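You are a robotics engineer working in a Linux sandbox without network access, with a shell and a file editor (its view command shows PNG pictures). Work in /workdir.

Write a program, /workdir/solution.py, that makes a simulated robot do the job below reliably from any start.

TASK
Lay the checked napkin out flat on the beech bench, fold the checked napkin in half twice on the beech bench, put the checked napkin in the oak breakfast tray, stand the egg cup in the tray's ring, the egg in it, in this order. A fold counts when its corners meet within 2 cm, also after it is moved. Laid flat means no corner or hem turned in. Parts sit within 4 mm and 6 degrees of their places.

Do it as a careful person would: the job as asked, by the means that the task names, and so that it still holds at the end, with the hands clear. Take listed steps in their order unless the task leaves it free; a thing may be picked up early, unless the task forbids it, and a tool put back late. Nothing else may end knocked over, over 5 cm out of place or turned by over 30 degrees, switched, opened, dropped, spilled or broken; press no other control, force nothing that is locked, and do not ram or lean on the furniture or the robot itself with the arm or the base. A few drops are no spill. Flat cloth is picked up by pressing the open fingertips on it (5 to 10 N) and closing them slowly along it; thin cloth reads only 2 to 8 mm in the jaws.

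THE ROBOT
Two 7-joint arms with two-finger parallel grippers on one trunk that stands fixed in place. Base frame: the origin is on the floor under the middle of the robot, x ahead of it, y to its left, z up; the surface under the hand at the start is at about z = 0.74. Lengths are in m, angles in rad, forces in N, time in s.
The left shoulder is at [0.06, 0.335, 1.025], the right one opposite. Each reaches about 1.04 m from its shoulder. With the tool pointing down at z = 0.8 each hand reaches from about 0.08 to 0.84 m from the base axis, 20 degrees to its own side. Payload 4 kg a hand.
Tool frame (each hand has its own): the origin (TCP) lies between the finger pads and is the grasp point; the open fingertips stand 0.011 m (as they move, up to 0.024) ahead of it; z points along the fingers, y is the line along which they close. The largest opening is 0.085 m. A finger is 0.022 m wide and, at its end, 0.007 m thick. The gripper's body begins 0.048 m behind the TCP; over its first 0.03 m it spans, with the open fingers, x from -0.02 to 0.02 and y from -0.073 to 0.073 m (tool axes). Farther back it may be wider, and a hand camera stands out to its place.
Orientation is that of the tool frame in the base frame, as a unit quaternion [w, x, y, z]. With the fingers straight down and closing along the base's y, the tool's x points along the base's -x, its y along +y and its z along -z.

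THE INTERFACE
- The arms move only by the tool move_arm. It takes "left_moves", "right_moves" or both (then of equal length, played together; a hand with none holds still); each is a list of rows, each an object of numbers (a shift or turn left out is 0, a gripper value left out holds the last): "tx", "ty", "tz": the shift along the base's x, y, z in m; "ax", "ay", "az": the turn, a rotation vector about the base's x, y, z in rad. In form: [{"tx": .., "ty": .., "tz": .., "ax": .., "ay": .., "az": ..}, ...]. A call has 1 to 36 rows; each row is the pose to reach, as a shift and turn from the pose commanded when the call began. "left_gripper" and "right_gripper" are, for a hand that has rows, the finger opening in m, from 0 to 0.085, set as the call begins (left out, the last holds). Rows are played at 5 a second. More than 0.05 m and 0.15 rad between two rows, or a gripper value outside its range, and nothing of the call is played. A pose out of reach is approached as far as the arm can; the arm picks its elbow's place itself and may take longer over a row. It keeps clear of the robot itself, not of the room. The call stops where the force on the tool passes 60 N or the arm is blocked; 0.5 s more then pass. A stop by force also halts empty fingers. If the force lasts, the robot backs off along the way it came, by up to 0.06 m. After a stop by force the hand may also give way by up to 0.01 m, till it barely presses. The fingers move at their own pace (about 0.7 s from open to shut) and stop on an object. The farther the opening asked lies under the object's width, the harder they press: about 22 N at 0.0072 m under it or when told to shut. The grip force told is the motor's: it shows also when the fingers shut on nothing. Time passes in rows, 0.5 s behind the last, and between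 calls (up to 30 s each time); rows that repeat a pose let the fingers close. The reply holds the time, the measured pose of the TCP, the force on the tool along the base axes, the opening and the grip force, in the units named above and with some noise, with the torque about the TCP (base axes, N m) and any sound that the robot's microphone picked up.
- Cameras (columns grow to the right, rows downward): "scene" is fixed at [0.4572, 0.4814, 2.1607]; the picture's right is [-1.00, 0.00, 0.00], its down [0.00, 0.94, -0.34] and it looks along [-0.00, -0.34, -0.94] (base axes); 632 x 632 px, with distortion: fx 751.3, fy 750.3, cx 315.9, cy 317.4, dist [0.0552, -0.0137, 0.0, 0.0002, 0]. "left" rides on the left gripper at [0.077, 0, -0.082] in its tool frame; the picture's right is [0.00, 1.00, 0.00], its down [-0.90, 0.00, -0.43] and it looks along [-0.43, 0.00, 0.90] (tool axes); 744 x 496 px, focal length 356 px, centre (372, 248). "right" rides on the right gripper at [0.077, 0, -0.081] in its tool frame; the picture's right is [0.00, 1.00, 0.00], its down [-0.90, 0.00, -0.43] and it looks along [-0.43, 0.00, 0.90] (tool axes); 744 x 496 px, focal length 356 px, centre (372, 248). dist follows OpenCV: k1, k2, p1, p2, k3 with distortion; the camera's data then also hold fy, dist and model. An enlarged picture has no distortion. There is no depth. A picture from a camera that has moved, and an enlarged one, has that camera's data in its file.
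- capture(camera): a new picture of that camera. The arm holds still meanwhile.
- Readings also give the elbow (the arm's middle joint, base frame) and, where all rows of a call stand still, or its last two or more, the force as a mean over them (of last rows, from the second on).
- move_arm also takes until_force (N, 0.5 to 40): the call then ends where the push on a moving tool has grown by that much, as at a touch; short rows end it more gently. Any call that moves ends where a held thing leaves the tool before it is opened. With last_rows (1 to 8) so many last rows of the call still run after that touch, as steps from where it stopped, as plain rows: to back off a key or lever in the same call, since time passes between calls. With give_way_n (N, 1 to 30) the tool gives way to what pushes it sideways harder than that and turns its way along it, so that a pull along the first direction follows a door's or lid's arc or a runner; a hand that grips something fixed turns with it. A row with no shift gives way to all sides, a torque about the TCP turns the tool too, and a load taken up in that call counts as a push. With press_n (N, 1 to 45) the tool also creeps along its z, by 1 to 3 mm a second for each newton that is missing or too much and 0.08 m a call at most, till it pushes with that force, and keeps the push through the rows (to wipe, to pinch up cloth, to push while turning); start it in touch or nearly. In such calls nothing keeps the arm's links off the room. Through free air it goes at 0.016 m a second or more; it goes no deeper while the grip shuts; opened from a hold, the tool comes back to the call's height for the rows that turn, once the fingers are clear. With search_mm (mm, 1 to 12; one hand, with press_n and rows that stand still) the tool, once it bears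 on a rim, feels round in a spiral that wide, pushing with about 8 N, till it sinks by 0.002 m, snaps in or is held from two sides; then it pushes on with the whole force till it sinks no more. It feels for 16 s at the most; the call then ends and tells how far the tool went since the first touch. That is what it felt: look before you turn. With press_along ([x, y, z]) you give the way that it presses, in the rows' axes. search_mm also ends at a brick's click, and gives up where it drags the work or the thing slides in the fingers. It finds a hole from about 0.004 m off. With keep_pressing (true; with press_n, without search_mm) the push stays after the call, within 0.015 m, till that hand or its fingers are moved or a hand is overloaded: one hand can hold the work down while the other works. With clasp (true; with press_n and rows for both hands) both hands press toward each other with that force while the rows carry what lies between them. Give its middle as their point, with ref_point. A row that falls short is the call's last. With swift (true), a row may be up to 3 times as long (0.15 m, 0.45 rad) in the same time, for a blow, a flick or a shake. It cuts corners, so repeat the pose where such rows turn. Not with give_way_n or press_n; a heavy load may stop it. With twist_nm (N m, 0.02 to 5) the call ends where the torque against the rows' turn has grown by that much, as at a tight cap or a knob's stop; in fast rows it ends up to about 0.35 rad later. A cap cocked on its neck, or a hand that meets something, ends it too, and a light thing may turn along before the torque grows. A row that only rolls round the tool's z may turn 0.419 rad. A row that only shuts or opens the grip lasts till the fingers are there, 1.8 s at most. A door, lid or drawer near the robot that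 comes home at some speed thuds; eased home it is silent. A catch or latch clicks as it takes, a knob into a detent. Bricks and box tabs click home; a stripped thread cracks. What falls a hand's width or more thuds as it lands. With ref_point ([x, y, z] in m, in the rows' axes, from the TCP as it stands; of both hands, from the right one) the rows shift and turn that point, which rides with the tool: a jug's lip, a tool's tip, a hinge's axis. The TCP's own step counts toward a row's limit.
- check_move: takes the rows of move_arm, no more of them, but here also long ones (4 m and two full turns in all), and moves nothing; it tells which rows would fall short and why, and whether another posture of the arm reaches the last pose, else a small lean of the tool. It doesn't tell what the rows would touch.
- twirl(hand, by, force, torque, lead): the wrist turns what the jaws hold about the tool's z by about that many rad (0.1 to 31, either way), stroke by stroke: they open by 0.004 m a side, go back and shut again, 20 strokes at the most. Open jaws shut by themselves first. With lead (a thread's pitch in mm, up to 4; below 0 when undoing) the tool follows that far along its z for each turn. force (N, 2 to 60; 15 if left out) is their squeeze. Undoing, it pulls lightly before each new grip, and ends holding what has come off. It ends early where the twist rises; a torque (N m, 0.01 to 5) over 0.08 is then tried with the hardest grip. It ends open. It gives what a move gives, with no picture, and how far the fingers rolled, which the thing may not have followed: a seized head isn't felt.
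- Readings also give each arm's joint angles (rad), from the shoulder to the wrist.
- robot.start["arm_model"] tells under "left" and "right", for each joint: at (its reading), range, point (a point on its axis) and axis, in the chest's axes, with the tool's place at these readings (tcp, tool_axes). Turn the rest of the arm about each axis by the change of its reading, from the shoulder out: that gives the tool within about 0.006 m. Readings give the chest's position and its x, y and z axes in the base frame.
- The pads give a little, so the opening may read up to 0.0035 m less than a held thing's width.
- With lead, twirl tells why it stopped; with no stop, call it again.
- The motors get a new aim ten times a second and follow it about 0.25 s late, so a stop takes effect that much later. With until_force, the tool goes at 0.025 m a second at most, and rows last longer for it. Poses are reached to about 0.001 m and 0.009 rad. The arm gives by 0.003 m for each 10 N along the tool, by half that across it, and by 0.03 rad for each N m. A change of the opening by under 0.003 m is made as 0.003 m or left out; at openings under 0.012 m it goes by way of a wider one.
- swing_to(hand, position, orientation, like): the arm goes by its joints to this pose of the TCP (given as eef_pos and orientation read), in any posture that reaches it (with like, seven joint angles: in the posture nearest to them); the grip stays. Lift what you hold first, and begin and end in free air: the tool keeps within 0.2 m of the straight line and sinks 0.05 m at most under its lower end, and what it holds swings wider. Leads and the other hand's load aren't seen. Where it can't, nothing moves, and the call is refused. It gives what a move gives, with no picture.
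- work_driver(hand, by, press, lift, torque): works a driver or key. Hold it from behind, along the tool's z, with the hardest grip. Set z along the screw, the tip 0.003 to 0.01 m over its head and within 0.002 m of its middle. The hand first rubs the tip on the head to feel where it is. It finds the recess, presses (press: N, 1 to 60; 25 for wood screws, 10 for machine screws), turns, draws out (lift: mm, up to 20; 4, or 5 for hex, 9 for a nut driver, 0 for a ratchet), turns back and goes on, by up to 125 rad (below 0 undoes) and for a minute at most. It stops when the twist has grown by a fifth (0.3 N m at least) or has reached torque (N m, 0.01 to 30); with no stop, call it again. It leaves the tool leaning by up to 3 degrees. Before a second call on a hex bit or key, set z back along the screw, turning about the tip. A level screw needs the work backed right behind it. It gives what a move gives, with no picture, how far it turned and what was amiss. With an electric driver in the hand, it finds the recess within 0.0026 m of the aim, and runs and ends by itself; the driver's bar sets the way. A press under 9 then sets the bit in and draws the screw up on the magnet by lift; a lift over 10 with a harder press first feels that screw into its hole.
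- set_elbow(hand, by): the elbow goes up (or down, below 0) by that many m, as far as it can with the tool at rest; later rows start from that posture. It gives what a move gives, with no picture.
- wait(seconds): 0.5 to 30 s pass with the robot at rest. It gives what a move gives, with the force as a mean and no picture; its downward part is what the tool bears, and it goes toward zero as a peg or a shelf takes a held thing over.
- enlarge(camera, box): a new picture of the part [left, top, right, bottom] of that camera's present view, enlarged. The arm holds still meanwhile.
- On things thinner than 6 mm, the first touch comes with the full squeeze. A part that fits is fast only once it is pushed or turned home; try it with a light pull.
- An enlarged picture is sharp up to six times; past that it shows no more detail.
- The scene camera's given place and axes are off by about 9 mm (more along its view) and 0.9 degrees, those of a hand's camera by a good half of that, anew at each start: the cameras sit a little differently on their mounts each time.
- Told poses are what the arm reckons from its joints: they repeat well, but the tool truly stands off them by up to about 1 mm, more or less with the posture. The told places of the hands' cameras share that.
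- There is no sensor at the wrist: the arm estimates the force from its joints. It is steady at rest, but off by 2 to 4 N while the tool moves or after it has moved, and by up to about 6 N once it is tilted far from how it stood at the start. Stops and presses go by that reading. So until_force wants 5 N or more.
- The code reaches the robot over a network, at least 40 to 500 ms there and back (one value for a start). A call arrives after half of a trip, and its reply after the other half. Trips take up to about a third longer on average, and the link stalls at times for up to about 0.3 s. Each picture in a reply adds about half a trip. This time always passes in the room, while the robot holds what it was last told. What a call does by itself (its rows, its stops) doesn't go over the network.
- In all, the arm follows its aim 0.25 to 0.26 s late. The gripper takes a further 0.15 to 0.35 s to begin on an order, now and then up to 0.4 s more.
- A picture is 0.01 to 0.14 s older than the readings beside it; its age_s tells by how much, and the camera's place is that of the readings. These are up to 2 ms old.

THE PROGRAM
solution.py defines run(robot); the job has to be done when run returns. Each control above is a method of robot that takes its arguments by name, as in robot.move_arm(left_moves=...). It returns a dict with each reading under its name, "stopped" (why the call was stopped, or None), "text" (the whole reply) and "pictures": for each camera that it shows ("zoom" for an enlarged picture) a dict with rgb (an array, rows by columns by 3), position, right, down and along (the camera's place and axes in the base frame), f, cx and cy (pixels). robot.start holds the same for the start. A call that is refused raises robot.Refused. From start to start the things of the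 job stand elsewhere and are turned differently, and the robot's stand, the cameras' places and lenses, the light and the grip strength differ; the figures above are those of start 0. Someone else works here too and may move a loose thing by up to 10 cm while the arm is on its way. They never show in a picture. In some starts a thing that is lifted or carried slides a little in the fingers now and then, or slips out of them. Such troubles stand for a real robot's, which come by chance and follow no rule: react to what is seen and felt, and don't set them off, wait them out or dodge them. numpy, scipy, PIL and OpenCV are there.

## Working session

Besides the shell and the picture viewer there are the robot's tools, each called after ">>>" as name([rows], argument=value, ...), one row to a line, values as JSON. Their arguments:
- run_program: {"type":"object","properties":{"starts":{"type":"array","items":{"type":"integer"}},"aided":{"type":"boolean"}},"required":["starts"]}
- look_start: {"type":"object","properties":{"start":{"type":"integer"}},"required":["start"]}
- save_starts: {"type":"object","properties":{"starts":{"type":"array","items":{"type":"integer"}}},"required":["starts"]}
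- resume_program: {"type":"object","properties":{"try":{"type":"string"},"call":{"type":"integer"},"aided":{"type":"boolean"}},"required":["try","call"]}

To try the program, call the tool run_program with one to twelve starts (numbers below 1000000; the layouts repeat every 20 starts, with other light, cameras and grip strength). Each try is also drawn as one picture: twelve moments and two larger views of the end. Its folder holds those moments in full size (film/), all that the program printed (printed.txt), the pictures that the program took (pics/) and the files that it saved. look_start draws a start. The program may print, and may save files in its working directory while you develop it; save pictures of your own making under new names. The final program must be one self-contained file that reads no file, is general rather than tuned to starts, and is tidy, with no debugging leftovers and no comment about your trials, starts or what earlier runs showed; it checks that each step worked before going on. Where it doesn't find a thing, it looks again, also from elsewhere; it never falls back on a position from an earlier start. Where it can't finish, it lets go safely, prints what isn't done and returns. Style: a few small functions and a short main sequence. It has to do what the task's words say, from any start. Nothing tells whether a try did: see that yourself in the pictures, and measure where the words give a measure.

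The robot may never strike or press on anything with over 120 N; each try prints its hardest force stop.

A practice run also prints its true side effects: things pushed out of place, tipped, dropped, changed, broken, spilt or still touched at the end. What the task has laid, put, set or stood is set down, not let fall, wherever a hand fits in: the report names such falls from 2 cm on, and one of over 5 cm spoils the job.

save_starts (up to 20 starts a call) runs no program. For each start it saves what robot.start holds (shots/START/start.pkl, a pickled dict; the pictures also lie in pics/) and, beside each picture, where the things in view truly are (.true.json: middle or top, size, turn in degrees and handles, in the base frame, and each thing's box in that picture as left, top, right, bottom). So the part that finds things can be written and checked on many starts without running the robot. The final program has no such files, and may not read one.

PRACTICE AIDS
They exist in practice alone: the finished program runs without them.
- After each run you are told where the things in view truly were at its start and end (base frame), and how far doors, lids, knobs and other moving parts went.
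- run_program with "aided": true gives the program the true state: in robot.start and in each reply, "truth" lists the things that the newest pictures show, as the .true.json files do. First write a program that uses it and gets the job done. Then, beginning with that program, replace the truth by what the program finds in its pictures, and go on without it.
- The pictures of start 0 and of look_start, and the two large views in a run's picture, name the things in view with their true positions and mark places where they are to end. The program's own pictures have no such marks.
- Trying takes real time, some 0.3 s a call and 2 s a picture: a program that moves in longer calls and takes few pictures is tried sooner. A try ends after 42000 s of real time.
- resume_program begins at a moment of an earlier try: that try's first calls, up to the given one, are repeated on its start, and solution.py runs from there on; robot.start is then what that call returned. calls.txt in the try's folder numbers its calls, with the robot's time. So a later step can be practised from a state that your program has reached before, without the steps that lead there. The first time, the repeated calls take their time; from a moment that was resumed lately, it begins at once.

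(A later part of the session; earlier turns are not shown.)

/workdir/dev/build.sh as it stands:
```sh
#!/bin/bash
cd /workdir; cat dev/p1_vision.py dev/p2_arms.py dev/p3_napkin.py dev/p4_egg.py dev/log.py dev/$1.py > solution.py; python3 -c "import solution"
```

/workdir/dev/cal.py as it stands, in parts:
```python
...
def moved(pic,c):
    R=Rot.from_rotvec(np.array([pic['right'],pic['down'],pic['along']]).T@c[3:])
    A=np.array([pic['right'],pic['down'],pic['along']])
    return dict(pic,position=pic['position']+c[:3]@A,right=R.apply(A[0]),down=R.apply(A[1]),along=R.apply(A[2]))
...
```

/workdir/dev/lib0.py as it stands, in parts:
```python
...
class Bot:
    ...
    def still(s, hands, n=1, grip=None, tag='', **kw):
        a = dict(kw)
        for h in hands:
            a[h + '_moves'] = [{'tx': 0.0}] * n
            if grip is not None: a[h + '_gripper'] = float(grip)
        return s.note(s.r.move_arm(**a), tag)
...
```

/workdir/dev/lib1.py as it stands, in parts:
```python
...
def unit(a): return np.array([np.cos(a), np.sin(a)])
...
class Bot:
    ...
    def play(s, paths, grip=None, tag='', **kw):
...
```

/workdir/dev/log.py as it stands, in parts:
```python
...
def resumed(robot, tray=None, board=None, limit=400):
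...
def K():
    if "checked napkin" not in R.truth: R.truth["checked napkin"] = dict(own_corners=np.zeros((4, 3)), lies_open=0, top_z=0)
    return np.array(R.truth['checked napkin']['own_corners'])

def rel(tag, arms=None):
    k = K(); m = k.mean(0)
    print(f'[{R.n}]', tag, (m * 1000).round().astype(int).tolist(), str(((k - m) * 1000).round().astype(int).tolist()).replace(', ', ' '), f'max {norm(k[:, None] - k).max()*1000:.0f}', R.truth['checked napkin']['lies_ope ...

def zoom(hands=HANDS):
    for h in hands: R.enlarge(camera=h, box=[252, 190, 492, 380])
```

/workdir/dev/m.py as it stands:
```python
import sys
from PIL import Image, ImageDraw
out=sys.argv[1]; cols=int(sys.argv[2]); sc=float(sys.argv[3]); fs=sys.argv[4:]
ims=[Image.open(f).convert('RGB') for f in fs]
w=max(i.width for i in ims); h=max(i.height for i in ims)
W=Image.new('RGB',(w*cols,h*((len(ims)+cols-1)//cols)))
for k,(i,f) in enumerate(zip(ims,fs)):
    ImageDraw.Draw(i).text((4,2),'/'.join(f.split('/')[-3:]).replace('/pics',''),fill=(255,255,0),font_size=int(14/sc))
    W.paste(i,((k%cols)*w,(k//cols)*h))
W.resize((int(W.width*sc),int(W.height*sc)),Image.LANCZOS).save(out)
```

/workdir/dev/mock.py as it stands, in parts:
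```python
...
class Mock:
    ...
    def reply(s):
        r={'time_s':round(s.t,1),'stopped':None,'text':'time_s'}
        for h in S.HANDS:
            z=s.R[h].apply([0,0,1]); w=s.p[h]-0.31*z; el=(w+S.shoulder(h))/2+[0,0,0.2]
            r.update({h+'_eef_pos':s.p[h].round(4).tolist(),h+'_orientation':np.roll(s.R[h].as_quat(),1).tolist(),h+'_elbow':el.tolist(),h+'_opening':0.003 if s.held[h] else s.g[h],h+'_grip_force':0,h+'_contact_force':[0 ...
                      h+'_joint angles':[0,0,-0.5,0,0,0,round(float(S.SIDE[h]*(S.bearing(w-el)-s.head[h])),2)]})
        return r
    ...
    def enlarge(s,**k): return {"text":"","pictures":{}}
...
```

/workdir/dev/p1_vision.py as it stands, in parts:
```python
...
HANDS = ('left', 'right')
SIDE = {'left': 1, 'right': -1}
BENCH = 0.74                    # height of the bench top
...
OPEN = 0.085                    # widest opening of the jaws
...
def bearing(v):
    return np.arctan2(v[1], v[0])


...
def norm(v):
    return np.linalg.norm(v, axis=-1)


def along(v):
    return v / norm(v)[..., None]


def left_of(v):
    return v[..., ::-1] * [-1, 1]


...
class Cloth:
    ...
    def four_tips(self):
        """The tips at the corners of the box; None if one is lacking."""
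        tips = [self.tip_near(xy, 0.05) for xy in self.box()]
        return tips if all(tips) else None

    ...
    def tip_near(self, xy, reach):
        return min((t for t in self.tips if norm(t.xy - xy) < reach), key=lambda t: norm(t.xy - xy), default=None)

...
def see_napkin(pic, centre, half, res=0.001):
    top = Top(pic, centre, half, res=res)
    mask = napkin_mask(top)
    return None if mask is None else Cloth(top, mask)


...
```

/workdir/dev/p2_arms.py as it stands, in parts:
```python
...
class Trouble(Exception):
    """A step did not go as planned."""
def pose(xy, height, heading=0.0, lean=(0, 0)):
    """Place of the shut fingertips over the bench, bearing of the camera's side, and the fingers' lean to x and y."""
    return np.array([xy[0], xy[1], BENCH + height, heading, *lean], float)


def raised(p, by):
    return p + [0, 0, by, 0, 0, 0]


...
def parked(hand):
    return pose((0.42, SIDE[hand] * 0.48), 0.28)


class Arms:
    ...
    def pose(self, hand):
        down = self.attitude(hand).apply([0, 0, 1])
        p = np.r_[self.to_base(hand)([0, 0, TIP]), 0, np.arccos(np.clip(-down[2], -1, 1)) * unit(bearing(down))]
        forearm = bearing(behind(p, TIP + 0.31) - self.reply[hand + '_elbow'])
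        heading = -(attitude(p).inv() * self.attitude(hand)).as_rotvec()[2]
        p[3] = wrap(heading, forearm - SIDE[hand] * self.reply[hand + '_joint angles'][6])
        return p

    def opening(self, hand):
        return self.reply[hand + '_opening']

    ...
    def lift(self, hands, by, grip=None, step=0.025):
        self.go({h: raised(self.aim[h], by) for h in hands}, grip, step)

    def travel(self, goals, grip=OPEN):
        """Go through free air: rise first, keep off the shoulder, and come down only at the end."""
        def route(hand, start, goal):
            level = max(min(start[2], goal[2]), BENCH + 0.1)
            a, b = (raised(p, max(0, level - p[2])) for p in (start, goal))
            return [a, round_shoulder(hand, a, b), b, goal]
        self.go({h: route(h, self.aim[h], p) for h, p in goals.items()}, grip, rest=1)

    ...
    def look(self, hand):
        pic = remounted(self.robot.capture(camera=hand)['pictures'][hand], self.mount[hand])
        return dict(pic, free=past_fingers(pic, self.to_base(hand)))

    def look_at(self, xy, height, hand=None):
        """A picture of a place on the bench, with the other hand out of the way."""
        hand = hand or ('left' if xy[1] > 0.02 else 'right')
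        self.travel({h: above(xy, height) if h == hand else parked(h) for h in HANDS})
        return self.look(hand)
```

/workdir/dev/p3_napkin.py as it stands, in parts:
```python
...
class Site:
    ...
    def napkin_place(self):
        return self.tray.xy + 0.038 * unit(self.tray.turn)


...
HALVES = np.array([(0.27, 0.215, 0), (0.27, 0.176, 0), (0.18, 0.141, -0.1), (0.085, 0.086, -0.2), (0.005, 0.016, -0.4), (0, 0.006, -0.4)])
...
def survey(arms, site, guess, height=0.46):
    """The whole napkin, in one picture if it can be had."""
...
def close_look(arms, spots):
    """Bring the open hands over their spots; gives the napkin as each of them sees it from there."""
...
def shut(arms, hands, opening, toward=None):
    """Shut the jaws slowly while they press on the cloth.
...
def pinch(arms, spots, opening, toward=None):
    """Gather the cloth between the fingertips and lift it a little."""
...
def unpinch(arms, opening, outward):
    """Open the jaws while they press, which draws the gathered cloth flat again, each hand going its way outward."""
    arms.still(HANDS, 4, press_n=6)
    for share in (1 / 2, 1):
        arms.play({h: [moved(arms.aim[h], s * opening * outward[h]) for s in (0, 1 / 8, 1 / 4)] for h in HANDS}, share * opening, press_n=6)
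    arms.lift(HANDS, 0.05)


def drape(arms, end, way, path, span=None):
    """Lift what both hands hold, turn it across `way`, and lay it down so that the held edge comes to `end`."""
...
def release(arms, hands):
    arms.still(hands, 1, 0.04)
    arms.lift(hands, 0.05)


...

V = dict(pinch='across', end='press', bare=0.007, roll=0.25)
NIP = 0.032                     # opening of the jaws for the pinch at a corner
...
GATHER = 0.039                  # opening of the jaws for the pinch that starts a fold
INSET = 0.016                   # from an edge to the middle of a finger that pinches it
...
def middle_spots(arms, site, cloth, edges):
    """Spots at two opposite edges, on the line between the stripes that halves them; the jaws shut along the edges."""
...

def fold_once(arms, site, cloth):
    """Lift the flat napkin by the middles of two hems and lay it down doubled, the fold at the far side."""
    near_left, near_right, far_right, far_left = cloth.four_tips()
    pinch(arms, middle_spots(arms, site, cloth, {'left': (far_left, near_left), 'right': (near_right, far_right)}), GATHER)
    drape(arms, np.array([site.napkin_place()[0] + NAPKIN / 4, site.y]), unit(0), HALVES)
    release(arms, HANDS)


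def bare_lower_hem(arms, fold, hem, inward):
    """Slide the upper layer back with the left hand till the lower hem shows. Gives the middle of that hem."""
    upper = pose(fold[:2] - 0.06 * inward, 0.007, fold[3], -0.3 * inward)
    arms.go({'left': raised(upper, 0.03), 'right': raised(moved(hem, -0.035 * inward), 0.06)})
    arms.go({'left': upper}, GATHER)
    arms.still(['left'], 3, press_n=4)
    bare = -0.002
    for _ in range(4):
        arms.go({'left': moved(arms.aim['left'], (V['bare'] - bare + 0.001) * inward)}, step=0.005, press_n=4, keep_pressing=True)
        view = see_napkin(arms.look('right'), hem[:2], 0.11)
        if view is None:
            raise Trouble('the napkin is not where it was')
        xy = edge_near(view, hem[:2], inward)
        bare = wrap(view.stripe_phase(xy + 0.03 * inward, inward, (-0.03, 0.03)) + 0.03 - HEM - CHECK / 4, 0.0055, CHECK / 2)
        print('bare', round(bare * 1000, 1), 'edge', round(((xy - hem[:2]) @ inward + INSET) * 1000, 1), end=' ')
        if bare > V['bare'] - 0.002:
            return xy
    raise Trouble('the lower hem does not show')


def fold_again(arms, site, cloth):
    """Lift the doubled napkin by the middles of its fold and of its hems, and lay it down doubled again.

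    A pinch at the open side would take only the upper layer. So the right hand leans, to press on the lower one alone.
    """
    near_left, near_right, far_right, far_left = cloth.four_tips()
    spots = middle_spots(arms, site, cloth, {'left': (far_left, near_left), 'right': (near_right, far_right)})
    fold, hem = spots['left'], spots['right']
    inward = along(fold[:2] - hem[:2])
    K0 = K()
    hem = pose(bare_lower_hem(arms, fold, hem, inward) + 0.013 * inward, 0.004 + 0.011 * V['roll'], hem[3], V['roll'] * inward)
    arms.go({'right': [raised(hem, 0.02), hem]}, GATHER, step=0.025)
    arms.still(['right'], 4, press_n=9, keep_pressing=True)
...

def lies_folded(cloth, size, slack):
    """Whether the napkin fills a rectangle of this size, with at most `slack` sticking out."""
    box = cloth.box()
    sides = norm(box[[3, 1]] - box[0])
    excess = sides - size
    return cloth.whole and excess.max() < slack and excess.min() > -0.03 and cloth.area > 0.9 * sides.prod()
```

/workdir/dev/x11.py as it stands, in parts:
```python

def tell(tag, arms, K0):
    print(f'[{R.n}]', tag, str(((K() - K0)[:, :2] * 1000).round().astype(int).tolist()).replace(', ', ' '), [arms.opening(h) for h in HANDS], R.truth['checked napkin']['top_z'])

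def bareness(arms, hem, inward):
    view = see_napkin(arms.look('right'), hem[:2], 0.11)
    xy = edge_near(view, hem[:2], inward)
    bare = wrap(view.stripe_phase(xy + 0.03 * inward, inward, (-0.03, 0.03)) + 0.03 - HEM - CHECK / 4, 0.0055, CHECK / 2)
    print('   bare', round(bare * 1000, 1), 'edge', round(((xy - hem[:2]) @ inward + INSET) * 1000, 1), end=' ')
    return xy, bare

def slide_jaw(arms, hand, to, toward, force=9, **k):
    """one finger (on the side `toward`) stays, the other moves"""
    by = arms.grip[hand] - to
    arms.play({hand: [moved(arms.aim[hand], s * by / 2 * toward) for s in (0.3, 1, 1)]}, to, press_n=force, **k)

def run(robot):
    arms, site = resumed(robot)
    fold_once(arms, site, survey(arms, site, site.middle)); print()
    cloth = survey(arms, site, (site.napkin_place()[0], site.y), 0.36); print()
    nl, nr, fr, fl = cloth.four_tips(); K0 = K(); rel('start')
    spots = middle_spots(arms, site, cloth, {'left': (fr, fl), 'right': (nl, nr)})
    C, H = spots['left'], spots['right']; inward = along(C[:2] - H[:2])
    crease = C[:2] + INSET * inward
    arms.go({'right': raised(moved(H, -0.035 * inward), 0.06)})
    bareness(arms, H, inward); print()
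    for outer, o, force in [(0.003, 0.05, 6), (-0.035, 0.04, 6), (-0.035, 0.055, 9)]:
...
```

View /tmp/a.png

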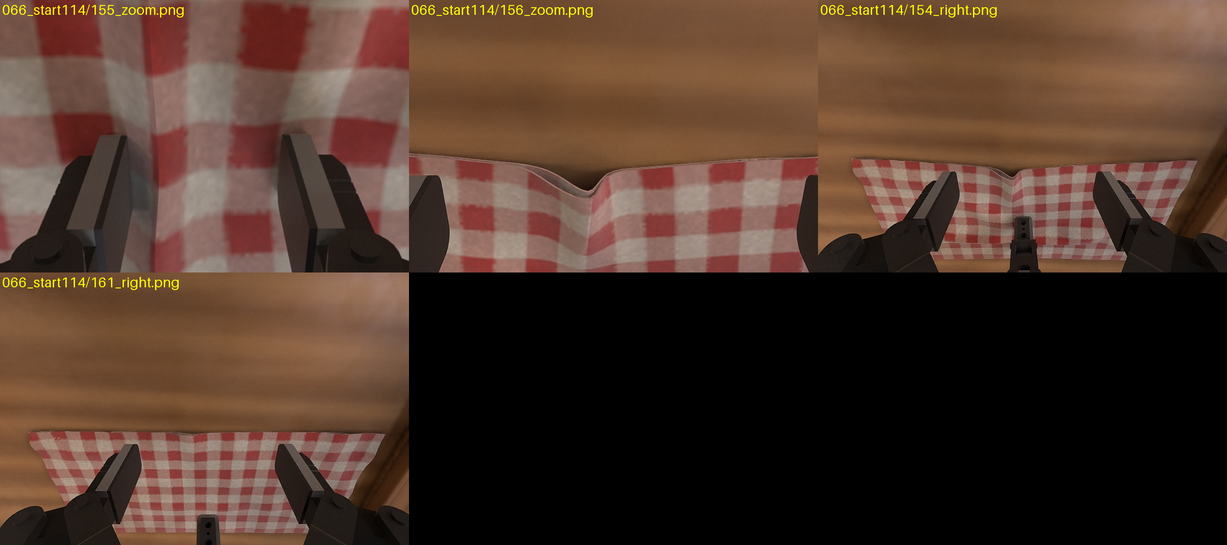

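```bash
cd /workdir; sed -n '84,88p' runs/066_start114/calls.txt; grep -n -m3 "^\[2[456]\]" runs/066_start114/log.txt | cut -c1-120; tail -1 runs/066_start114/log.txt | cut -c1-100;  grep "^\[69\]" runs/066_start114/log.txt | cut -c1-100
python3 - <<'EOF'
s=open('dev/x11.py').read()
s=s[:s.index('def run')]+'''
def jaws(arms, to, force=9, rows=1):
    arms.grip.update(to)
    arms.play({h: [arms.aim[h]] * rows for h in to}, press_n=force, **{h + '_gripper': float(v) for h, v in to.items()})

def run(robot):
    arms, site = resumed(robot, (0.398, 0.372, 0.0), (0.302, -0.287, -0.14))
    trials = [(0.068, 0.016, 0.026), (0.039, 0, 0), (0.068, 0.024, 0.02), (0.068, 0.016, 0.026)]
    for n, (wide, by, narrow) in enumerate(trials):
        cloth = survey(arms, site, (site.napkin_place()[0], site.y), 0.36) if n else see_napkin(arms.look('left'), (0.45, 0.03), 0.3)
        nl, nr, fr, fl = cloth.four_tips(); K0 = K(); rel('start'); print('trial', wide, by, narrow)
        spots = middle_spots(arms, site, cloth, {'left': (fr, fl), 'right': (nl, nr)})
        arms.go({h: raised(p, 0.03) for h, p in spots.items()}, GATHER)
        arms.go({'right': raised(spots['right'], 0.028)}, wide)
        arms.go(spots); arms.still(HANDS, 4, press_n=9)
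        if by:
            jaws(arms, {'left': GATHER - by, 'right': wide - by}, rows=2); tell('gathered', arms, K0); zoom(['right'])
            arms.lift(['right'], 0.008); arms.still(['right'], 2, narrow); arms.go({'right': spots['right']}); arms.still(HANDS, 3, press_n=9)
            tell('narrow', arms, K0); zoom(['right'])
        g = dict(arms.grip)
        for share in (0.5, 0) if by else (2 / 3, 1 / 3, 0): jaws(arms, {h: share * g[h] for h in HANDS})
        tell('shut', arms, K0)
        arms.lift(HANDS, 0.03, 0.0, 0.015); tell('up', arms, K0); zoom(['right'])
        if n < len(trials) - 1:
            arms.go(spots, step=0.015); unpinch(arms, GATHER + 0.004, {h: np.zeros(2) for h in HANDS}); tell('undone', arms, K0)
    go = arms.go
    def told(*a, **kw):
        go(*a, **kw); arms.look('right'); rel('drape', arms); arms.go = go
    arms.go = told
    drape(arms, np.array([site.napkin_place()[0], site.y + 0.12]), unit(np.pi / 2), HALVES); release(arms, HANDS)
    arms.look_at(np.array([0.44, 0.08]), 0.22); rel('fold 2')
'''
open('dev/x11.py','w').write(s)
EOF
dev/build.sh x11
```

```text
84 194.9 s move_arm
85 199.3 s move_arm
86 199.5 s capture
87 205.9 s move_arm
88 206.0 s capture
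47:[24] look_at>travel>go t=199.3 real=97 {'left_moves': 19, 'right_moves': 19, 'left_gripper': 0.085, 'right_gripper': 
49:[25] survey>look_at>look t=199.3 real=98 {'camera': 'left'}  
51:[26] close_look>travel>go t=205.9 real=102 {'left_moves': 27, 'right_moves': 27, 'left_gripper': 0.085, 'right_grippe
      NAPKIN [[371, -155, 742], [372, 218, 743], [372, 215, 742], [371, -158, 741]] 0.52 0.747
[69] bareness>look t=244.5 real=226 {'camera': 'right'}  
```

>>> resume_program(try="066_start114", call=86, aided=true)

```text
start 114: the program crashed; ended at 218 s after 14 calls; force stops 0; side effects: napkin is still touched; picture: runs/067_start114/film.png
truly, at the start (base frame, m): checked napkin middle [0.579, -0.349, 0.758], its own corners [[0.608, -0.276, 0.745], [0.68, -0.346, 0.743], [0.608, -0.473, 0.741], [0.411, -0.302, 0.741]], 30% lying open; beech bench top [0.585, 0.19, 0.74], turned -90.0 degrees; oak breakfast tray top [0.443, 0.37, 0.746], turned -90.0 degrees; egg cup middle [0.299, -0.333, 0.771], turned -8.0 degrees; boiled egg middle [0.312, -0.244, 0.777], turned -8.0 degrees; egg board middle [0.305, -0.288, 0.752], turned -8.0 degrees; oak breakfast tray middle [0.405, 0.37, 0.751], turned -90.0 degrees
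truly, at the end (base frame, m): checked napkin middle [0.447, 0.031, 0.742], its own corners [[0.357, -0.146, 0.742], [0.359, 0.213, 0.743], [0.361, 0.21, 0.741], [0.357, -0.149, 0.741]], 48% lying open; beech bench top [0.585, 0.19, 0.74], turned -90.0 degrees; oak breakfast tray top [0.443, 0.37, 0.746], turned -90.0 degrees; egg cup middle [0.299, -0.333, 0.771], turned -8.0 degrees; boiled egg middle [0.312, -0.244, 0.777], turned -8.0 degrees; egg board middle [0.305, -0.288, 0.752], turned -8.0 degrees; oak breakfast tray middle [0.405, 0.37, 0.751], turned -90.0 degrees
[4] start [359, 31, 742] [[0 -187 -1] [-2 191 1] [0 186 0] [1 -190 -1]] max 381 0.51 0.746 
trial 0.068 0.016 0.026
[12] gathered [[-3 11] [3 -7] [3 -6] [-3 10]] [0.0215, 0.052] 0.757
  [14] ['lift', 'go'] stopped in row 1 (right hand): the held thing left the tool; the comma []
Traceback (most recent call last):
  File "solution.py", line 1172, in run
    arms.lift(['right'], 0.008); arms.still(['right'], 2, narrow); arms.go({'right': spots['right']}); arms.still(HANDS, 3, press_n=9)
    ~~~~~~~~~^^^^^^^^^^^^^^^^^^
  File "solution.py", line 495, in lift
    self.go({h: raised(self.aim[h], by) for h in hands}, grip, step)
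    ~~~~~~~^^^^^^^^^^^^^^^^^^^^^^^^^^^^^^^^^^^^^^^^^^^^^^^^^^^^^^^^^
  File "solution.py", line 489, in go
    self.play({h: np.stack([np.interp(times, marks, k) for k in way.T], 1) for h, way in ways.items()}, grip, **mode)
    ~~~~~~~~~^^^^^^^^^^^^^^^^^^^^^^^^^^^^^^^^^^^^^^^^^^^^^^^^^^^^^^^^^^^^^^^^^^^^^^^^^^^^^^^^^^^^^^^^^^^^^^^^^^^^^^^^
  File "solution.py", line 475, in play
    raise Trouble(self.reply['stopped'])
<run_path>.Trouble: stopped in row 1 (right hand): the held thing left the tool; the commanded pose is now the measured one
```

```bash
cd /workdir; sed -i "s/arms.lift(\['right'\], 0.008);/arms.lift(['right'], 0.008, wide - by + 0.003);/" dev/x11.py; dev/build.sh x11
```

```text
(no output)
```

>>> resume_program(try="066_start114", call=86, aided=true)

```text
start 114: the program crashed; ended at 336 s after 76 calls; force stops 0; side effects: none; picture: runs/068_start114/film.png
truly, at the start (base frame, m): checked napkin middle [0.579, -0.349, 0.758], its own corners [[0.608, -0.276, 0.745], [0.68, -0.346, 0.743], [0.608, -0.473, 0.741], [0.411, -0.302, 0.741]], 30% lying open; beech bench top [0.585, 0.19, 0.74], turned -90.0 degrees; oak breakfast tray top [0.443, 0.37, 0.746], turned -90.0 degrees; egg cup middle [0.299, -0.333, 0.771], turned -8.0 degrees; boiled egg middle [0.312, -0.244, 0.777], turned -8.0 degrees; egg board middle [0.305, -0.288, 0.752], turned -8.0 degrees; oak breakfast tray middle [0.405, 0.37, 0.751], turned -90.0 degrees
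truly, at the end (base frame, m): checked napkin middle [0.442, 0.027, 0.743], its own corners [[0.352, -0.123, 0.746], [0.329, 0.174, 0.743], [0.329, 0.174, 0.742], [0.363, -0.14, 0.741]], 46% lying open; beech bench top [0.585, 0.19, 0.74], turned -90.0 degrees; oak breakfast tray top [0.443, 0.37, 0.746], turned -90.0 degrees; egg cup middle [0.299, -0.333, 0.771], turned -8.0 degrees; boiled egg middle [0.312, -0.244, 0.777], turned -8.0 degrees; egg board middle [0.305, -0.288, 0.752], turned -8.0 degrees; oak breakfast tray middle [0.405, 0.37, 0.751], turned -90.0 degrees
[4] start [359, 31, 742] [[0 -187 -1] [-2 191 1] [0 186 0] [1 -190 -1]] max 381 0.51 0.746 
trial 0.068 0.016 0.026
[12] gathered [[-1 10] [1 -7] [1 -5] [-1 10]] [0.0235, 0.052] 0.756
[17] narrow [[-5 17] [-10 -23] [-9 -19] [-4 14]] [0.0235, 0.0255] 0.76
[20] shut [[-3 23] [-8 -31] [-7 -26] [0 17]] [0.0045, 0.0047] 0.761
[21] up [[-2 23] [-19 -43] [-18 -38] [0 18]] [0.0045, 0.0027] 0.784
[27] undone [[-3 18] [-15 -20] [-15 -15] [-1 13]] [0.0435, 0.0428] 0.761
[29] t=250 seen 0.48 [29] start [350, 30, 742] [[6 -168 2] [-8 172 1] [-6 172 -1] [9 -176 -1]] max 348 0.48 0.761 
trial 0.039 0 0
[39] shut [[7 0] [6 -9] [6 -10] [9 -1]] [0.0045, 0.0115] 0.76
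[40] up [[9 1] [0 -13] [2 -11] [10 0]] [0.0045, 0.0115] 0.784
[46] undone [[9 -1] [-2 0] [-1 2] [11 -1]] [0.0432, 0.0432] 0.76
[48] t=286 seen 0.47 [48] start [355, 30, 742] [[10 -169 1] [-15 172 1] [-12 174 0] [15 -177 -1]] max 352 0.48 0.76 
trial 0.068 0.024 0.02
[56] gathered [[-5 7] [5 -9] [4 -10] [-6 6]] [0.0125, 0.0435] 0.762
[61] narrow [[-7 9] [-1 -19] [-2 -20] [-6 6]] [0.0125, 0.02] 0.762
[64] shut [[-11 18] [1 -20] [0 -20] [-8 10]] [0.008, 0.0032] 0.762
[65] up [[-15 21] [1 -24] [1 -22] [-8 10]] [0.0027, 0.0032] 0.786
[71] undone [[-13 16] [-11 -28] [-14 -30] [-7 7]] [0.0435, 0.0432] 0.764
[73] t=329 seen 0.45 [73] start [343, 21, 743] [[9 -144 3] [-14 153 0] [-14 153 -1] [20 -161 -2]] max 316 0.46 0.764 
trial 0.068 0.016 0.026
Traceback (most recent call last):
  File "solution.py", line 1166, in run
    spots = middle_spots(arms, site, cloth, {'left': (fr, fl), 'right': (nl, nr)})
  File "solution.py", line 857, in middle_spots
    xy = edge_near(view, spots[hand][:2], inward)
  File "solution.py", line 839, in edge_near
    raise Trouble('an edge is not where it was')
<run_path>.Trouble: an edge is not where it was
```

```bash
cd /workdir; D=runs/068_start114/pics; ls $D/*zoom.png | wc -l; python3 dev/m.py /tmp/a.png 3 0.55 $(ls $D/*zoom.png | tail -7)
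```

```text
7
```

View /tmp/a.png

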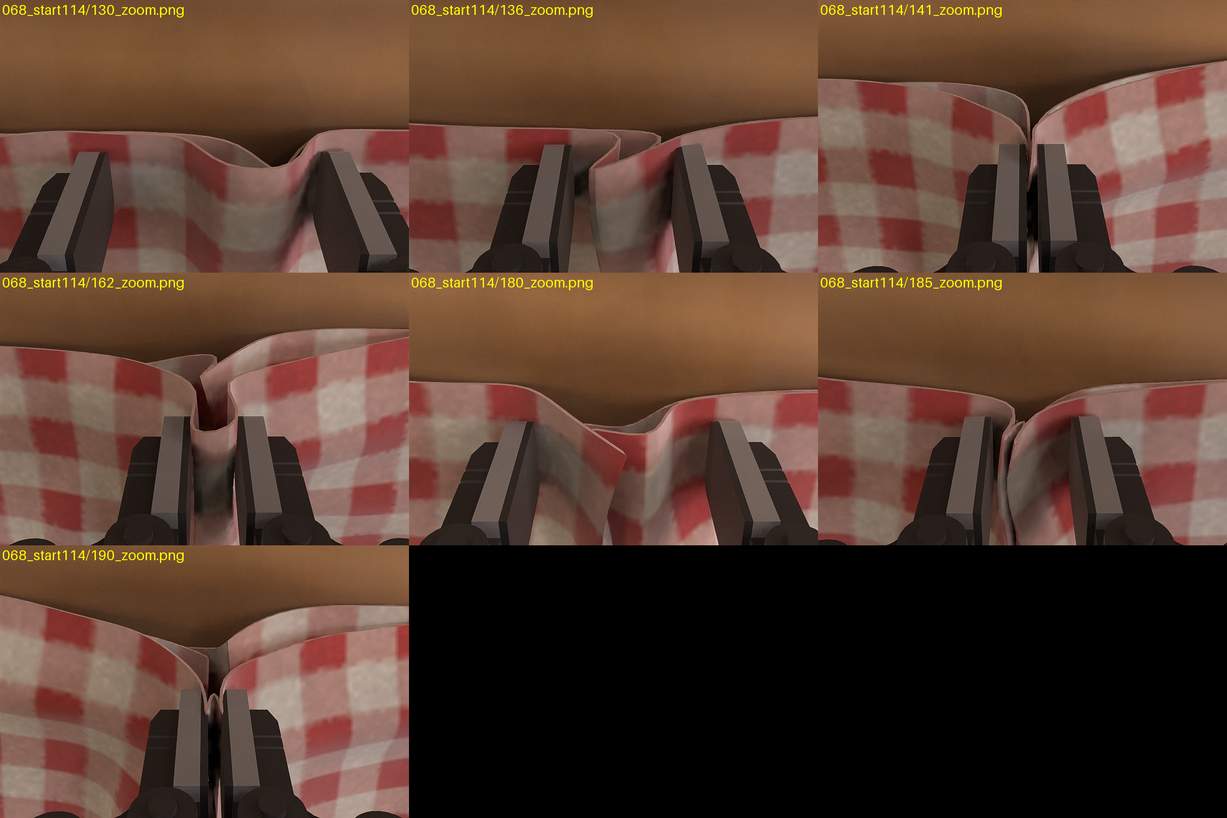

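```bash
cd /workdir; python3 - <<'EOF'
s=open('dev/x11.py').read()
s=s[:s.index('def bareness')]+'''
def tell(tag, arms, K0):
    print(f'[{R.n}]', tag, str(((K() - K0) * 1000).round().astype(int).tolist()).replace(', ', ' '), [arms.opening(h) for h in HANDS], R.truth['checked napkin']['top_z'])

def sweep(arms, inward, opening, force=9, n=5, zoomed=False):
    arms.still(inward, 4, press_n=force)
    print('   pressed', [(arms.reply[h + '_eef_pos'][2], arms.reply[h + '_moment'], arms.reply[h + '_contact_force']) for h in inward])
    for i in range(n)[::-1]:
        arms.play({h: [moved(arms.aim[h], opening / n / 2 * inward[h])] for h in inward}, opening * i / n, press_n=force)
        if zoomed and i == n // 2: zoom(inward)

def run(robot):
    arms, site = resumed(robot, (0.398, 0.372, 0.0), (0.302, -0.287, -0.14))
    arms.travel({'left': parked('left')})
    for corner, pin, o, tilt, force in [(2, 0.035, 0.041, 0.05, 12), (3, 0.035, 0.041, 0.02, 12), (2, 0.072, 0.068, 0, 9), (3, 0.054, 0.05, 0, 9)]:
        K0 = K(); print('trial', corner, pin, o, tilt, force)
        inward = np.array([0, -1.0 if corner == 2 else 1.0])
        p = pose(K0[corner][:2] + (0.013, 0) + (pin - o / 2) * inward, 0.004, np.pi, tilt * inward)
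        arms.travel({'right': raised(p, 0.03)}, o); arms.go({'right': p})
        sweep(arms, {'right': inward}, o, force, zoomed=True); zoom(['right']); tell('shut', arms, K0)
        a = arms.aim['right']
        arms.go({'right': raised(moved(a, 0.02 * inward), 0.04)}, 0.0, step=0.015); zoom(['right']); tell('up', arms, K0)
        arms.go({'right': [raised(moved(a, -0.002 * inward), 0.006)]}, step=0.015)
        arms.go({'right': raised(moved(a, -0.03 * inward), 0.008)}, 0.07, step=0.015); arms.lift(['right'], 0.05); zoom(['right']); tell('back', arms, K0)
'''
open('dev/x11.py','w').write(s)
EOF
dev/build.sh x11
```

```text
(no output)
```

>>> resume_program(try="066_start114", call=86, aided=true)

```text
start 114: the program ran to its end; ended at 285 s after 68 calls; force stops 0; side effects: none; picture: runs/069_start114/film.png
truly, at the start (base frame, m): checked napkin middle [0.579, -0.349, 0.758], its own corners [[0.608, -0.276, 0.745], [0.68, -0.346, 0.743], [0.608, -0.473, 0.741], [0.411, -0.302, 0.741]], 30% lying open; beech bench top [0.585, 0.19, 0.74], turned -90.0 degrees; oak breakfast tray top [0.443, 0.37, 0.746], turned -90.0 degrees; egg cup middle [0.299, -0.333, 0.771], turned -8.0 degrees; boiled egg middle [0.312, -0.244, 0.777], turned -8.0 degrees; egg board middle [0.305, -0.288, 0.752], turned -8.0 degrees; oak breakfast tray middle [0.405, 0.37, 0.751], turned -90.0 degrees
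truly, at the end (base frame, m): checked napkin middle [0.427, 0.037, 0.743], its own corners [[0.335, -0.11, 0.741], [0.353, 0.189, 0.759], [0.341, 0.207, 0.745], [0.348, -0.125, 0.741]], 48% lying open; beech bench top [0.585, 0.19, 0.74], turned -90.0 degrees; oak breakfast tray top [0.445, 0.393, 0.746], turned -91.0 degrees; egg cup middle [0.299, -0.333, 0.771], turned -8.0 degrees; boiled egg middle [0.312, -0.244, 0.777], turned -8.0 degrees; egg board middle [0.305, -0.288, 0.752], turned -8.0 degrees; oak breakfast tray middle [0.407, 0.393, 0.751], turned -91.0 degrees
trial 2 0.035 0.041 0.05 12
   pressed [(0.7632, [-0.22, 0.03, -0.1], [-1.3, -1.1, 11.5])]
[14] shut [[-1 3 0] [13 -35 13] [5 -27 -2] [0 2 0]] [0.0848, 0.0025] 0.768
[16] up [[-1 3 1] [13 -59 44] [7 -45 28] [0 2 0]] [0.0848, 0.0025] 0.799
  [18] MOVED oak breakfast tray [0.405, 0.37, 0.751] [0.407, 0.393, 0.751] 0
[20] back [[-4 9 0] [7 -2 6] [-3 1 -1] [-4 7 0]] [0.0848, 0.0705] 0.754
trial 3 0.035 0.041 0.02 12
   pressed [(0.763, [0.06, 0.02, -0.06], [0.4, -0.4, 12.3])]
[30] shut [[0 26 12] [-4 -2 0] [-2 -1 0] [1 31 0]] [0.0848, 0.0067] 0.757
[32] up [[6 50 51] [-4 -2 0] [-2 -1 0] [0 55 34]] [0.0848, 0.0035] 0.792
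[36] back [[0 -10 12] [-13 -17 2] [-9 -12 0] [-1 -5 0]] [0.0848, 0.0707] 0.757
trial 2 0.072 0.068 0 9
   pressed [(0.7586, [-0.3, 0.15, 0.02], [0.1, -0.4, 8.2])]
[46] shut [[-4 3 -3] [-4 -58 -11] [0 -64 2] [-3 -2 0]] [0.0848, 0.0115] 0.769
[48] up [[-4 3 -3] [4 -73 19] [-7 -70 21] [-3 -2 0]] [0.0848, 0.0112] 0.798
[52] back [[-14 22 -4] [2 -13 6] [-5 -3 5] [-12 16 0]] [0.0848, 0.07] 0.776
trial 3 0.054 0.05 0 9
   pressed [(0.7623, [0.16, -0.02, 0.02], [-0.4, -0.2, 9.3])]
[62] shut [[-2 44 -9] [0 1 1] [0 1 0] [3 32 0]] [0.0848, 0.0067] 0.776
[64] up [[-2 68 26] [0 0 2] [0 1 0] [14 48 11]] [0.0848, 0.0027] 0.795
[68] back [[-6 25 -8] [0 -1 2] [-1 4 -1] [5 16 0]] [0.0848, 0.0707] 0.771
```

```bash
cd /workdir; D=$(ls -d runs/* | tail -1)/pics; python3 dev/m.py /tmp/a.png 4 0.42 $(ls $D/*zoom.png | tail -16)
```

```text
(no output)
```

View /tmp/a.png

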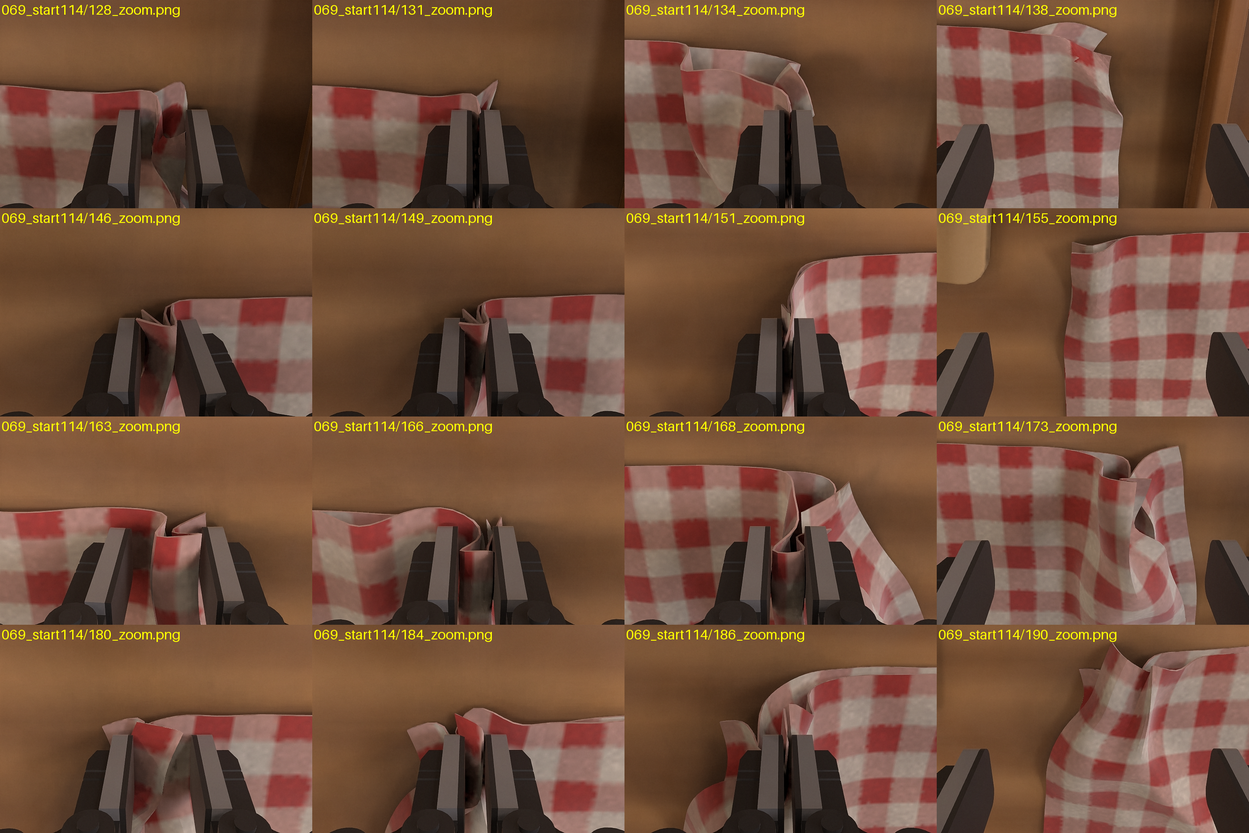

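```bash
cd /workdir; python3 - <<'EOF'
s=open('dev/x11.py').read()
s=s[:s.index('def run')]+'''
def run(robot):
    arms, site = resumed(robot, (0.398, 0.372, 0.0), (0.302, -0.287, -0.14))
    cloth = see_napkin(arms.look('left'), (0.45, 0.03), 0.3)
    nl, nr, fr, fl = cloth.four_tips(); K0 = K()
    spots = middle_spots(arms, site, cloth, {'left': (fr, fl), 'right': (nl, nr)})
    C, H = spots['left'], spots['right']; inward = along(C[:2] - H[:2]); hem = H[:2] - INSET * inward
    pin, o = 0.035, 0.041
    def at(tilt, shift=0): return pose(hem + (pin - o / 2 + shift) * inward, 0.004, np.pi / 2 + bearing(inward), tilt * inward)
    arms.go({'left': raised(moved(C, 0.03 * inward), 0.15), 'right': raised(at(0), 0.03)}, o)
    for shift, tilts in ((-0.05, (-0.04, 0, 0.04)), (0, (0, 0.03, 0.06, 0.09))):
        for tilt in tilts:
            arms.go({'right': [raised(arms.aim['right'], 0.006), raised(at(tilt, shift), 0.004), at(tilt, shift)]}); arms.still(['right'], 6, press_n=12)
            p = arms.pose('right'); print(shift, tilt, 'z', round((p[2] - BENCH) * 1000, 2), 'lean', p[4:].round(3), arms.reply['right_moment'], arms.reply['right_contact_force'], arms.opening('right'))
    arms.go({'right': [raised(arms.aim['right'], 0.006), raised(at(0.05), 0.004), at(0.05)]})
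    sweep(arms, {'right': inward}, o, 12, zoomed=True); zoom(['right']); tell('shut', arms, K0)
    a = arms.aim['right']; a = pose(a, 0.012, a[3], 0.45 * inward)
    arms.go({'right': a}, step=0.015)
    arms.go({'left': [raised(C, 0.03), C]}, GATHER); shut(arms, ['left'], GATHER)
    arms.go({h: np.r_[p[:2], BENCH + 0.035, p[3:]] for h, p in arms.aim.items()}, 0.0, step=0.015); zoom(); tell('up', arms, K0)
    go = arms.go
    def told(*a, **kw):
        go(*a, **kw); arms.look('right'); R.enlarge(camera='scene', box=[230, 150, 430, 350]); rel('drape', arms); arms.go = go
    arms.go = told
    drape(arms, np.array([site.napkin_place()[0] + 0.01, site.y + 0.14]), unit(np.pi / 2), HALVES + [0, 0.01, 0] * (HALVES[:, :1] > 0.05)); zoom(); rel('down')
    release(arms, HANDS)
    arms.look_at(np.array([0.44, 0.08]), 0.2); rel('fold 2')
'''
open('dev/x11.py','w').write(s)
EOF
dev/build.sh x11
```

```text
(no output)
```

>>> resume_program(try="066_start114", call=86, aided=true)

```text
start 114: the program ran to its end; ended at 277 s after 50 calls; force stops 0; side effects: none; picture: runs/070_start114/film.png
truly, at the start (base frame, m): checked napkin middle [0.579, -0.349, 0.758], its own corners [[0.608, -0.276, 0.745], [0.68, -0.346, 0.743], [0.608, -0.473, 0.741], [0.411, -0.302, 0.741]], 30% lying open; beech bench top [0.585, 0.19, 0.74], turned -90.0 degrees; oak breakfast tray top [0.443, 0.37, 0.746], turned -90.0 degrees; egg cup middle [0.299, -0.333, 0.771], turned -8.0 degrees; boiled egg middle [0.312, -0.244, 0.777], turned -8.0 degrees; egg board middle [0.305, -0.288, 0.752], turned -8.0 degrees; oak breakfast tray middle [0.405, 0.37, 0.751], turned -90.0 degrees
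truly, at the end (base frame, m): checked napkin middle [0.428, 0.103, 0.744], its own corners [[0.34, 0.008, 0.742], [0.315, 0.053, 0.741], [0.322, 0.053, 0.742], [0.34, 0.002, 0.741]], 27% lying open; beech bench top [0.585, 0.19, 0.74], turned -90.0 degrees; oak breakfast tray top [0.443, 0.37, 0.746], turned -90.0 degrees; egg cup middle [0.299, -0.333, 0.771], turned -8.0 degrees; boiled egg middle [0.312, -0.244, 0.777], turned -8.0 degrees; oak breakfast tray middle [0.405, 0.37, 0.751], turned -90.0 degrees; egg board middle [0.305, -0.288, 0.752], turned -8.0 degrees
-0.05 -0.04 z -1.79 lean [-0.027 -0.004] [-0.07, -0.35, -0.05] [2.3, -2.3, 13.1] 0.0428
-0.05 0 z -0.6 lean [-0.006  0.003] [-0.15, -0.52, -0.03] [1.8, -1.4, 12.8] 0.036
-0.05 0.04 z -1.2 lean [0.018 0.002] [-0.25, 0.41, -0.01] [-1.2, -1.4, 11.5] 0.0428
0 0 z -1.2 lean [0.017 0.   ] [-0.21, -0.05, -0.1] [0.4, -1.5, 12.1] 0.0428
0 0.03 z -0.79 lean [0.025 0.   ] [-0.19, 0.31, -0.01] [0.4, -0.5, 10.5] 0.0425
0 0.06 z -0.37 lean [0.048 0.001] [0.03, 0.16, -0.04] [-1.7, -2.5, 11.5] 0.0425
0 0.09 z 0.8 lean [0.092 0.002] [-0.33, 0.33, -0.13] [-3.3, -1.5, 11.8] 0.0425
   pressed [(0.7637, [-0.18, 0.38, 0.08], [-2.3, -2.3, 13.0])]
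[31] shut [[-5 13 0] [-7 -15 0] [-8 -17 -1] [-5 10 0]] [0.0413, 0.0025] 0.762
[40] up [[14 13 1] [9 -18 0] [7 -20 -1] [13 12 0]] [0.004, 0.0025] 0.79
[43] drape [333, -85, 821] [[-3 -26 9] [-2 26 -2] [5 18 0] [0 -17 -8]] max 53 0.09 0.981 [0.004, 0.0025]
[46] down [330, 29, 742] [[10 -23 0] [-13 25 -1] [-7 26 0] [10 -28 -1]] max 58 0.27 0.771 
[50] fold 2 [329, 29, 742] [[11 -21 0] [-14 24 -1] [-7 24 0] [11 -27 -1]] max 57 0.27 0.773
```

```bash
cd /workdir; D=$(ls -d runs/* | tail -1)/pics; python3 dev/m.py /tmp/a.png 3 0.5 $(ls $D/*.png | tail -9)
```

```text
(no output)
```

View /tmp/a.png

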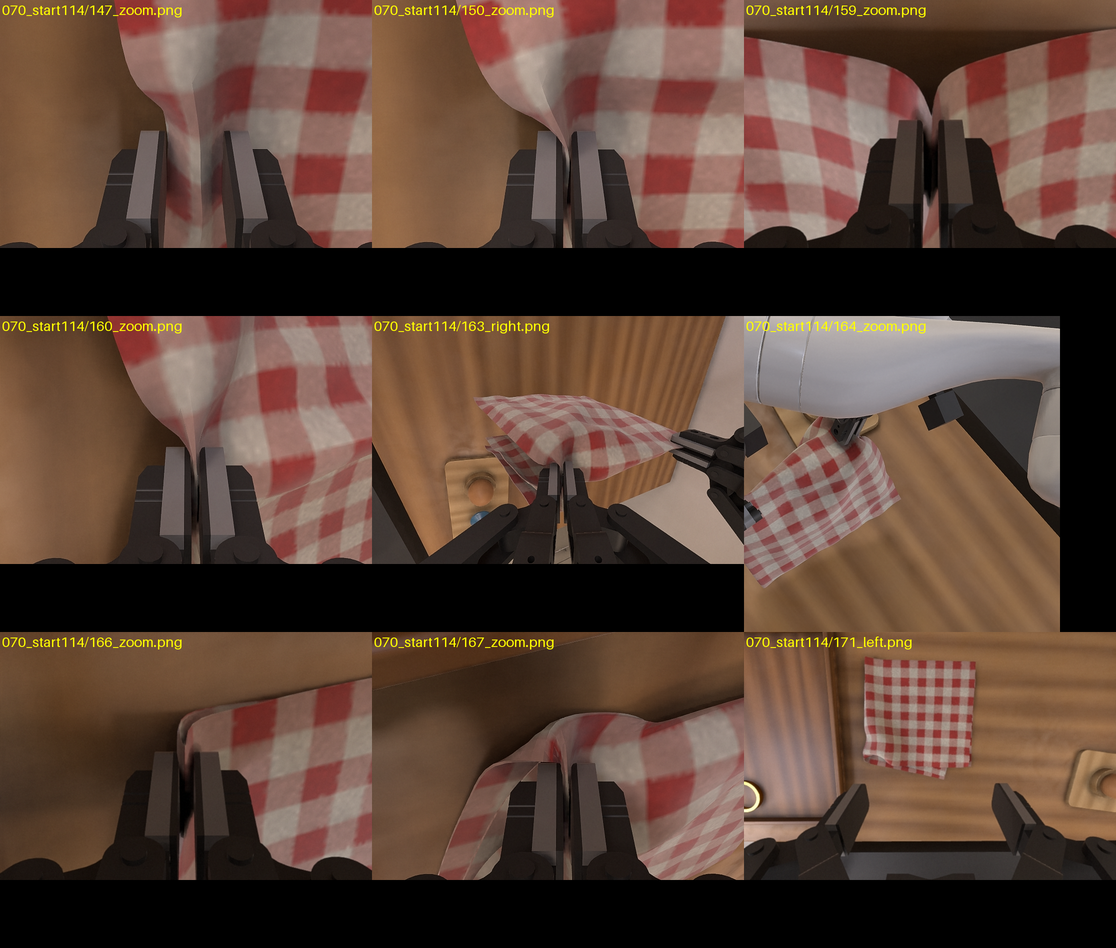

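```bash
cd /workdir; python3 - <<'EOF'
s=open('dev/p3_napkin.py').read()
a=s.index('def fold_once'); b=s.index('def lies_folded')
s=s[:a]+'''def fold_once(arms, site, cloth):
    """Lift the flat napkin by the middles of its near and far hems and lay it down doubled, the fold to the left."""
    near_left, near_right, far_right, far_left = cloth.four_tips()
    near, far = HANDS if site.y > 0 else HANDS[::-1]
    pinch(arms, middle_spots(arms, site, cloth, {near: (near_left, near_right), far: (far_right, far_left)}), GATHER)
    drape(arms, site.middle + (0, 0.12), unit(np.pi / 2), HALVES)
    release(arms, HANDS)


PIN = 0.04                      # from an edge to the finger that pins the cloth while the other sweeps that edge in
SWEEP = 0.047                   # opening of the jaws for that
# The way of a corner that is folded over: bearing over the fold and distance from it, as a share of the whole.
ARC = [(0.15, 0.93), (0.8, 0.8), (1.57, 0.92), (2.35, 0.86), (2.9, 0.96)]


def nip(arms, spots, inward):
    """Take every layer at an edge: the inner finger pins them, the outer one sweeps their edges in along the bench."""
    arms.travel({h: raised(p, 0.03) for h, p in spots.items()}, SWEEP)
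    arms.go(spots)
    arms.still(spots, 4, press_n=12)
    for share in (0.8, 0.6, 0.4, 0.2, 0):
        arms.play({h: [moved(arms.aim[h], SWEEP / 10 * inward)] for h in spots}, share * SWEEP, press_n=12)


def true_corners(arms, tips, way):
    """Two corners of the doubled napkin, as each hand sees its own from close by."""
    spots = {h: pose(t.xy, 0, bearing(SIDE[h] * left_of(way)), -0.06 * SIDE[h] * left_of(way)) for h, t in zip(HANDS, tips)}
    views = close_look(arms, {h: moved(p, -0.02 * unit(p[3])) for h, p in spots.items()})
    found = {h: views[h].tip_near(spots[h][:2], 0.025) for h in HANDS}
    if not all(found.values()):
        raise Trouble('a corner is not where it was')
    return {h: found[h].xy for h in HANDS}


def fold_again(arms, site, cloth):
    """Take the near corners of the doubled napkin and lay them on the far ones."""
    near_left, near_right, far_right, far_left = cloth.four_tips()
    way = along(far_left.xy + far_right.xy - near_left.xy - near_right.xy)
    far, near = (true_corners(arms, tips, way) for tips in ((far_left, far_right), (near_left, near_right)))
    K0 = K(); print('corners', [(c['right'] * 1000).round().tolist() for c in (near, far)], (K0[:, :2] * 1000).round().tolist())
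    out = {h: SIDE[h] * left_of(way) for h in HANDS}

    def at(hand, xy, height, tilt):
        return pose(xy - V['side'] * out[hand], height, bearing(out[hand]), tilt * way - 0.03 * out[hand])
    nip(arms, {h: at(h, near[h] + (PIN - SWEEP / 2) * way, 0.004, V['tilt']) for h in HANDS}, way)
    zoom(); tell('shut', arms, K0)

    def arc(hand):
        start, end = near[hand] + PIN * way, far[hand] - (PIN - V['over']) * way
        half = (end - start) / 2
        return [at(hand, start + half - r * np.cos(a) * half, 0.005 + r * np.sin(a) * norm(half), 0) for a, r in ARC] + [at(hand, end, 0.007, 0)]
    arms.go({h: arc(h)[:2] for h in HANDS}, 0.0, step=0.025)
    zoom(['right']); tell('up', arms, K0)
    if not all(map(arms.holds, HANDS)):
        raise Trouble('a pinch took no cloth')
    arms.go({h: arc(h)[2:] for h in HANDS}, step=0.025, rest=1)
    zoom(['right']); rel('down', arms)
    arms.still(HANDS, 2, OPEN)
    zoom(['right'])
    arms.lift(HANDS, 0.05)


'''+s[b:]
s=s.replace("V = dict(pinch='across', end='press', bare=0.007, roll=0.25)","V = dict(pinch='across', end='press', side=0.01, tilt=0.02, over=0.0)")
open('dev/p3_napkin.py','w').write(s)
open('dev/log.py','a').write('''

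def tell(tag, arms, K0):
    print(f'[{R.n}]', tag, str(((K() - K0) * 1000).round().astype(int).tolist()).replace(', ', ' '), [arms.opening(h) for h in HANDS], R.truth['checked napkin']['top_z'])
''')
open('dev/x11.py','w').write('''
def run(robot):
    arms, site = resumed(robot)
    cloth = survey(arms, site, site.middle + (0, 0.03), 0.36); rel('fold 1')
    fold_again(arms, site, cloth); zoom()
    arms.look_at(site.middle + (0.09, 0.03), 0.2); rel('fold 2')
''')
EOF
dev/build.sh x11
```

```text
(no output)
```

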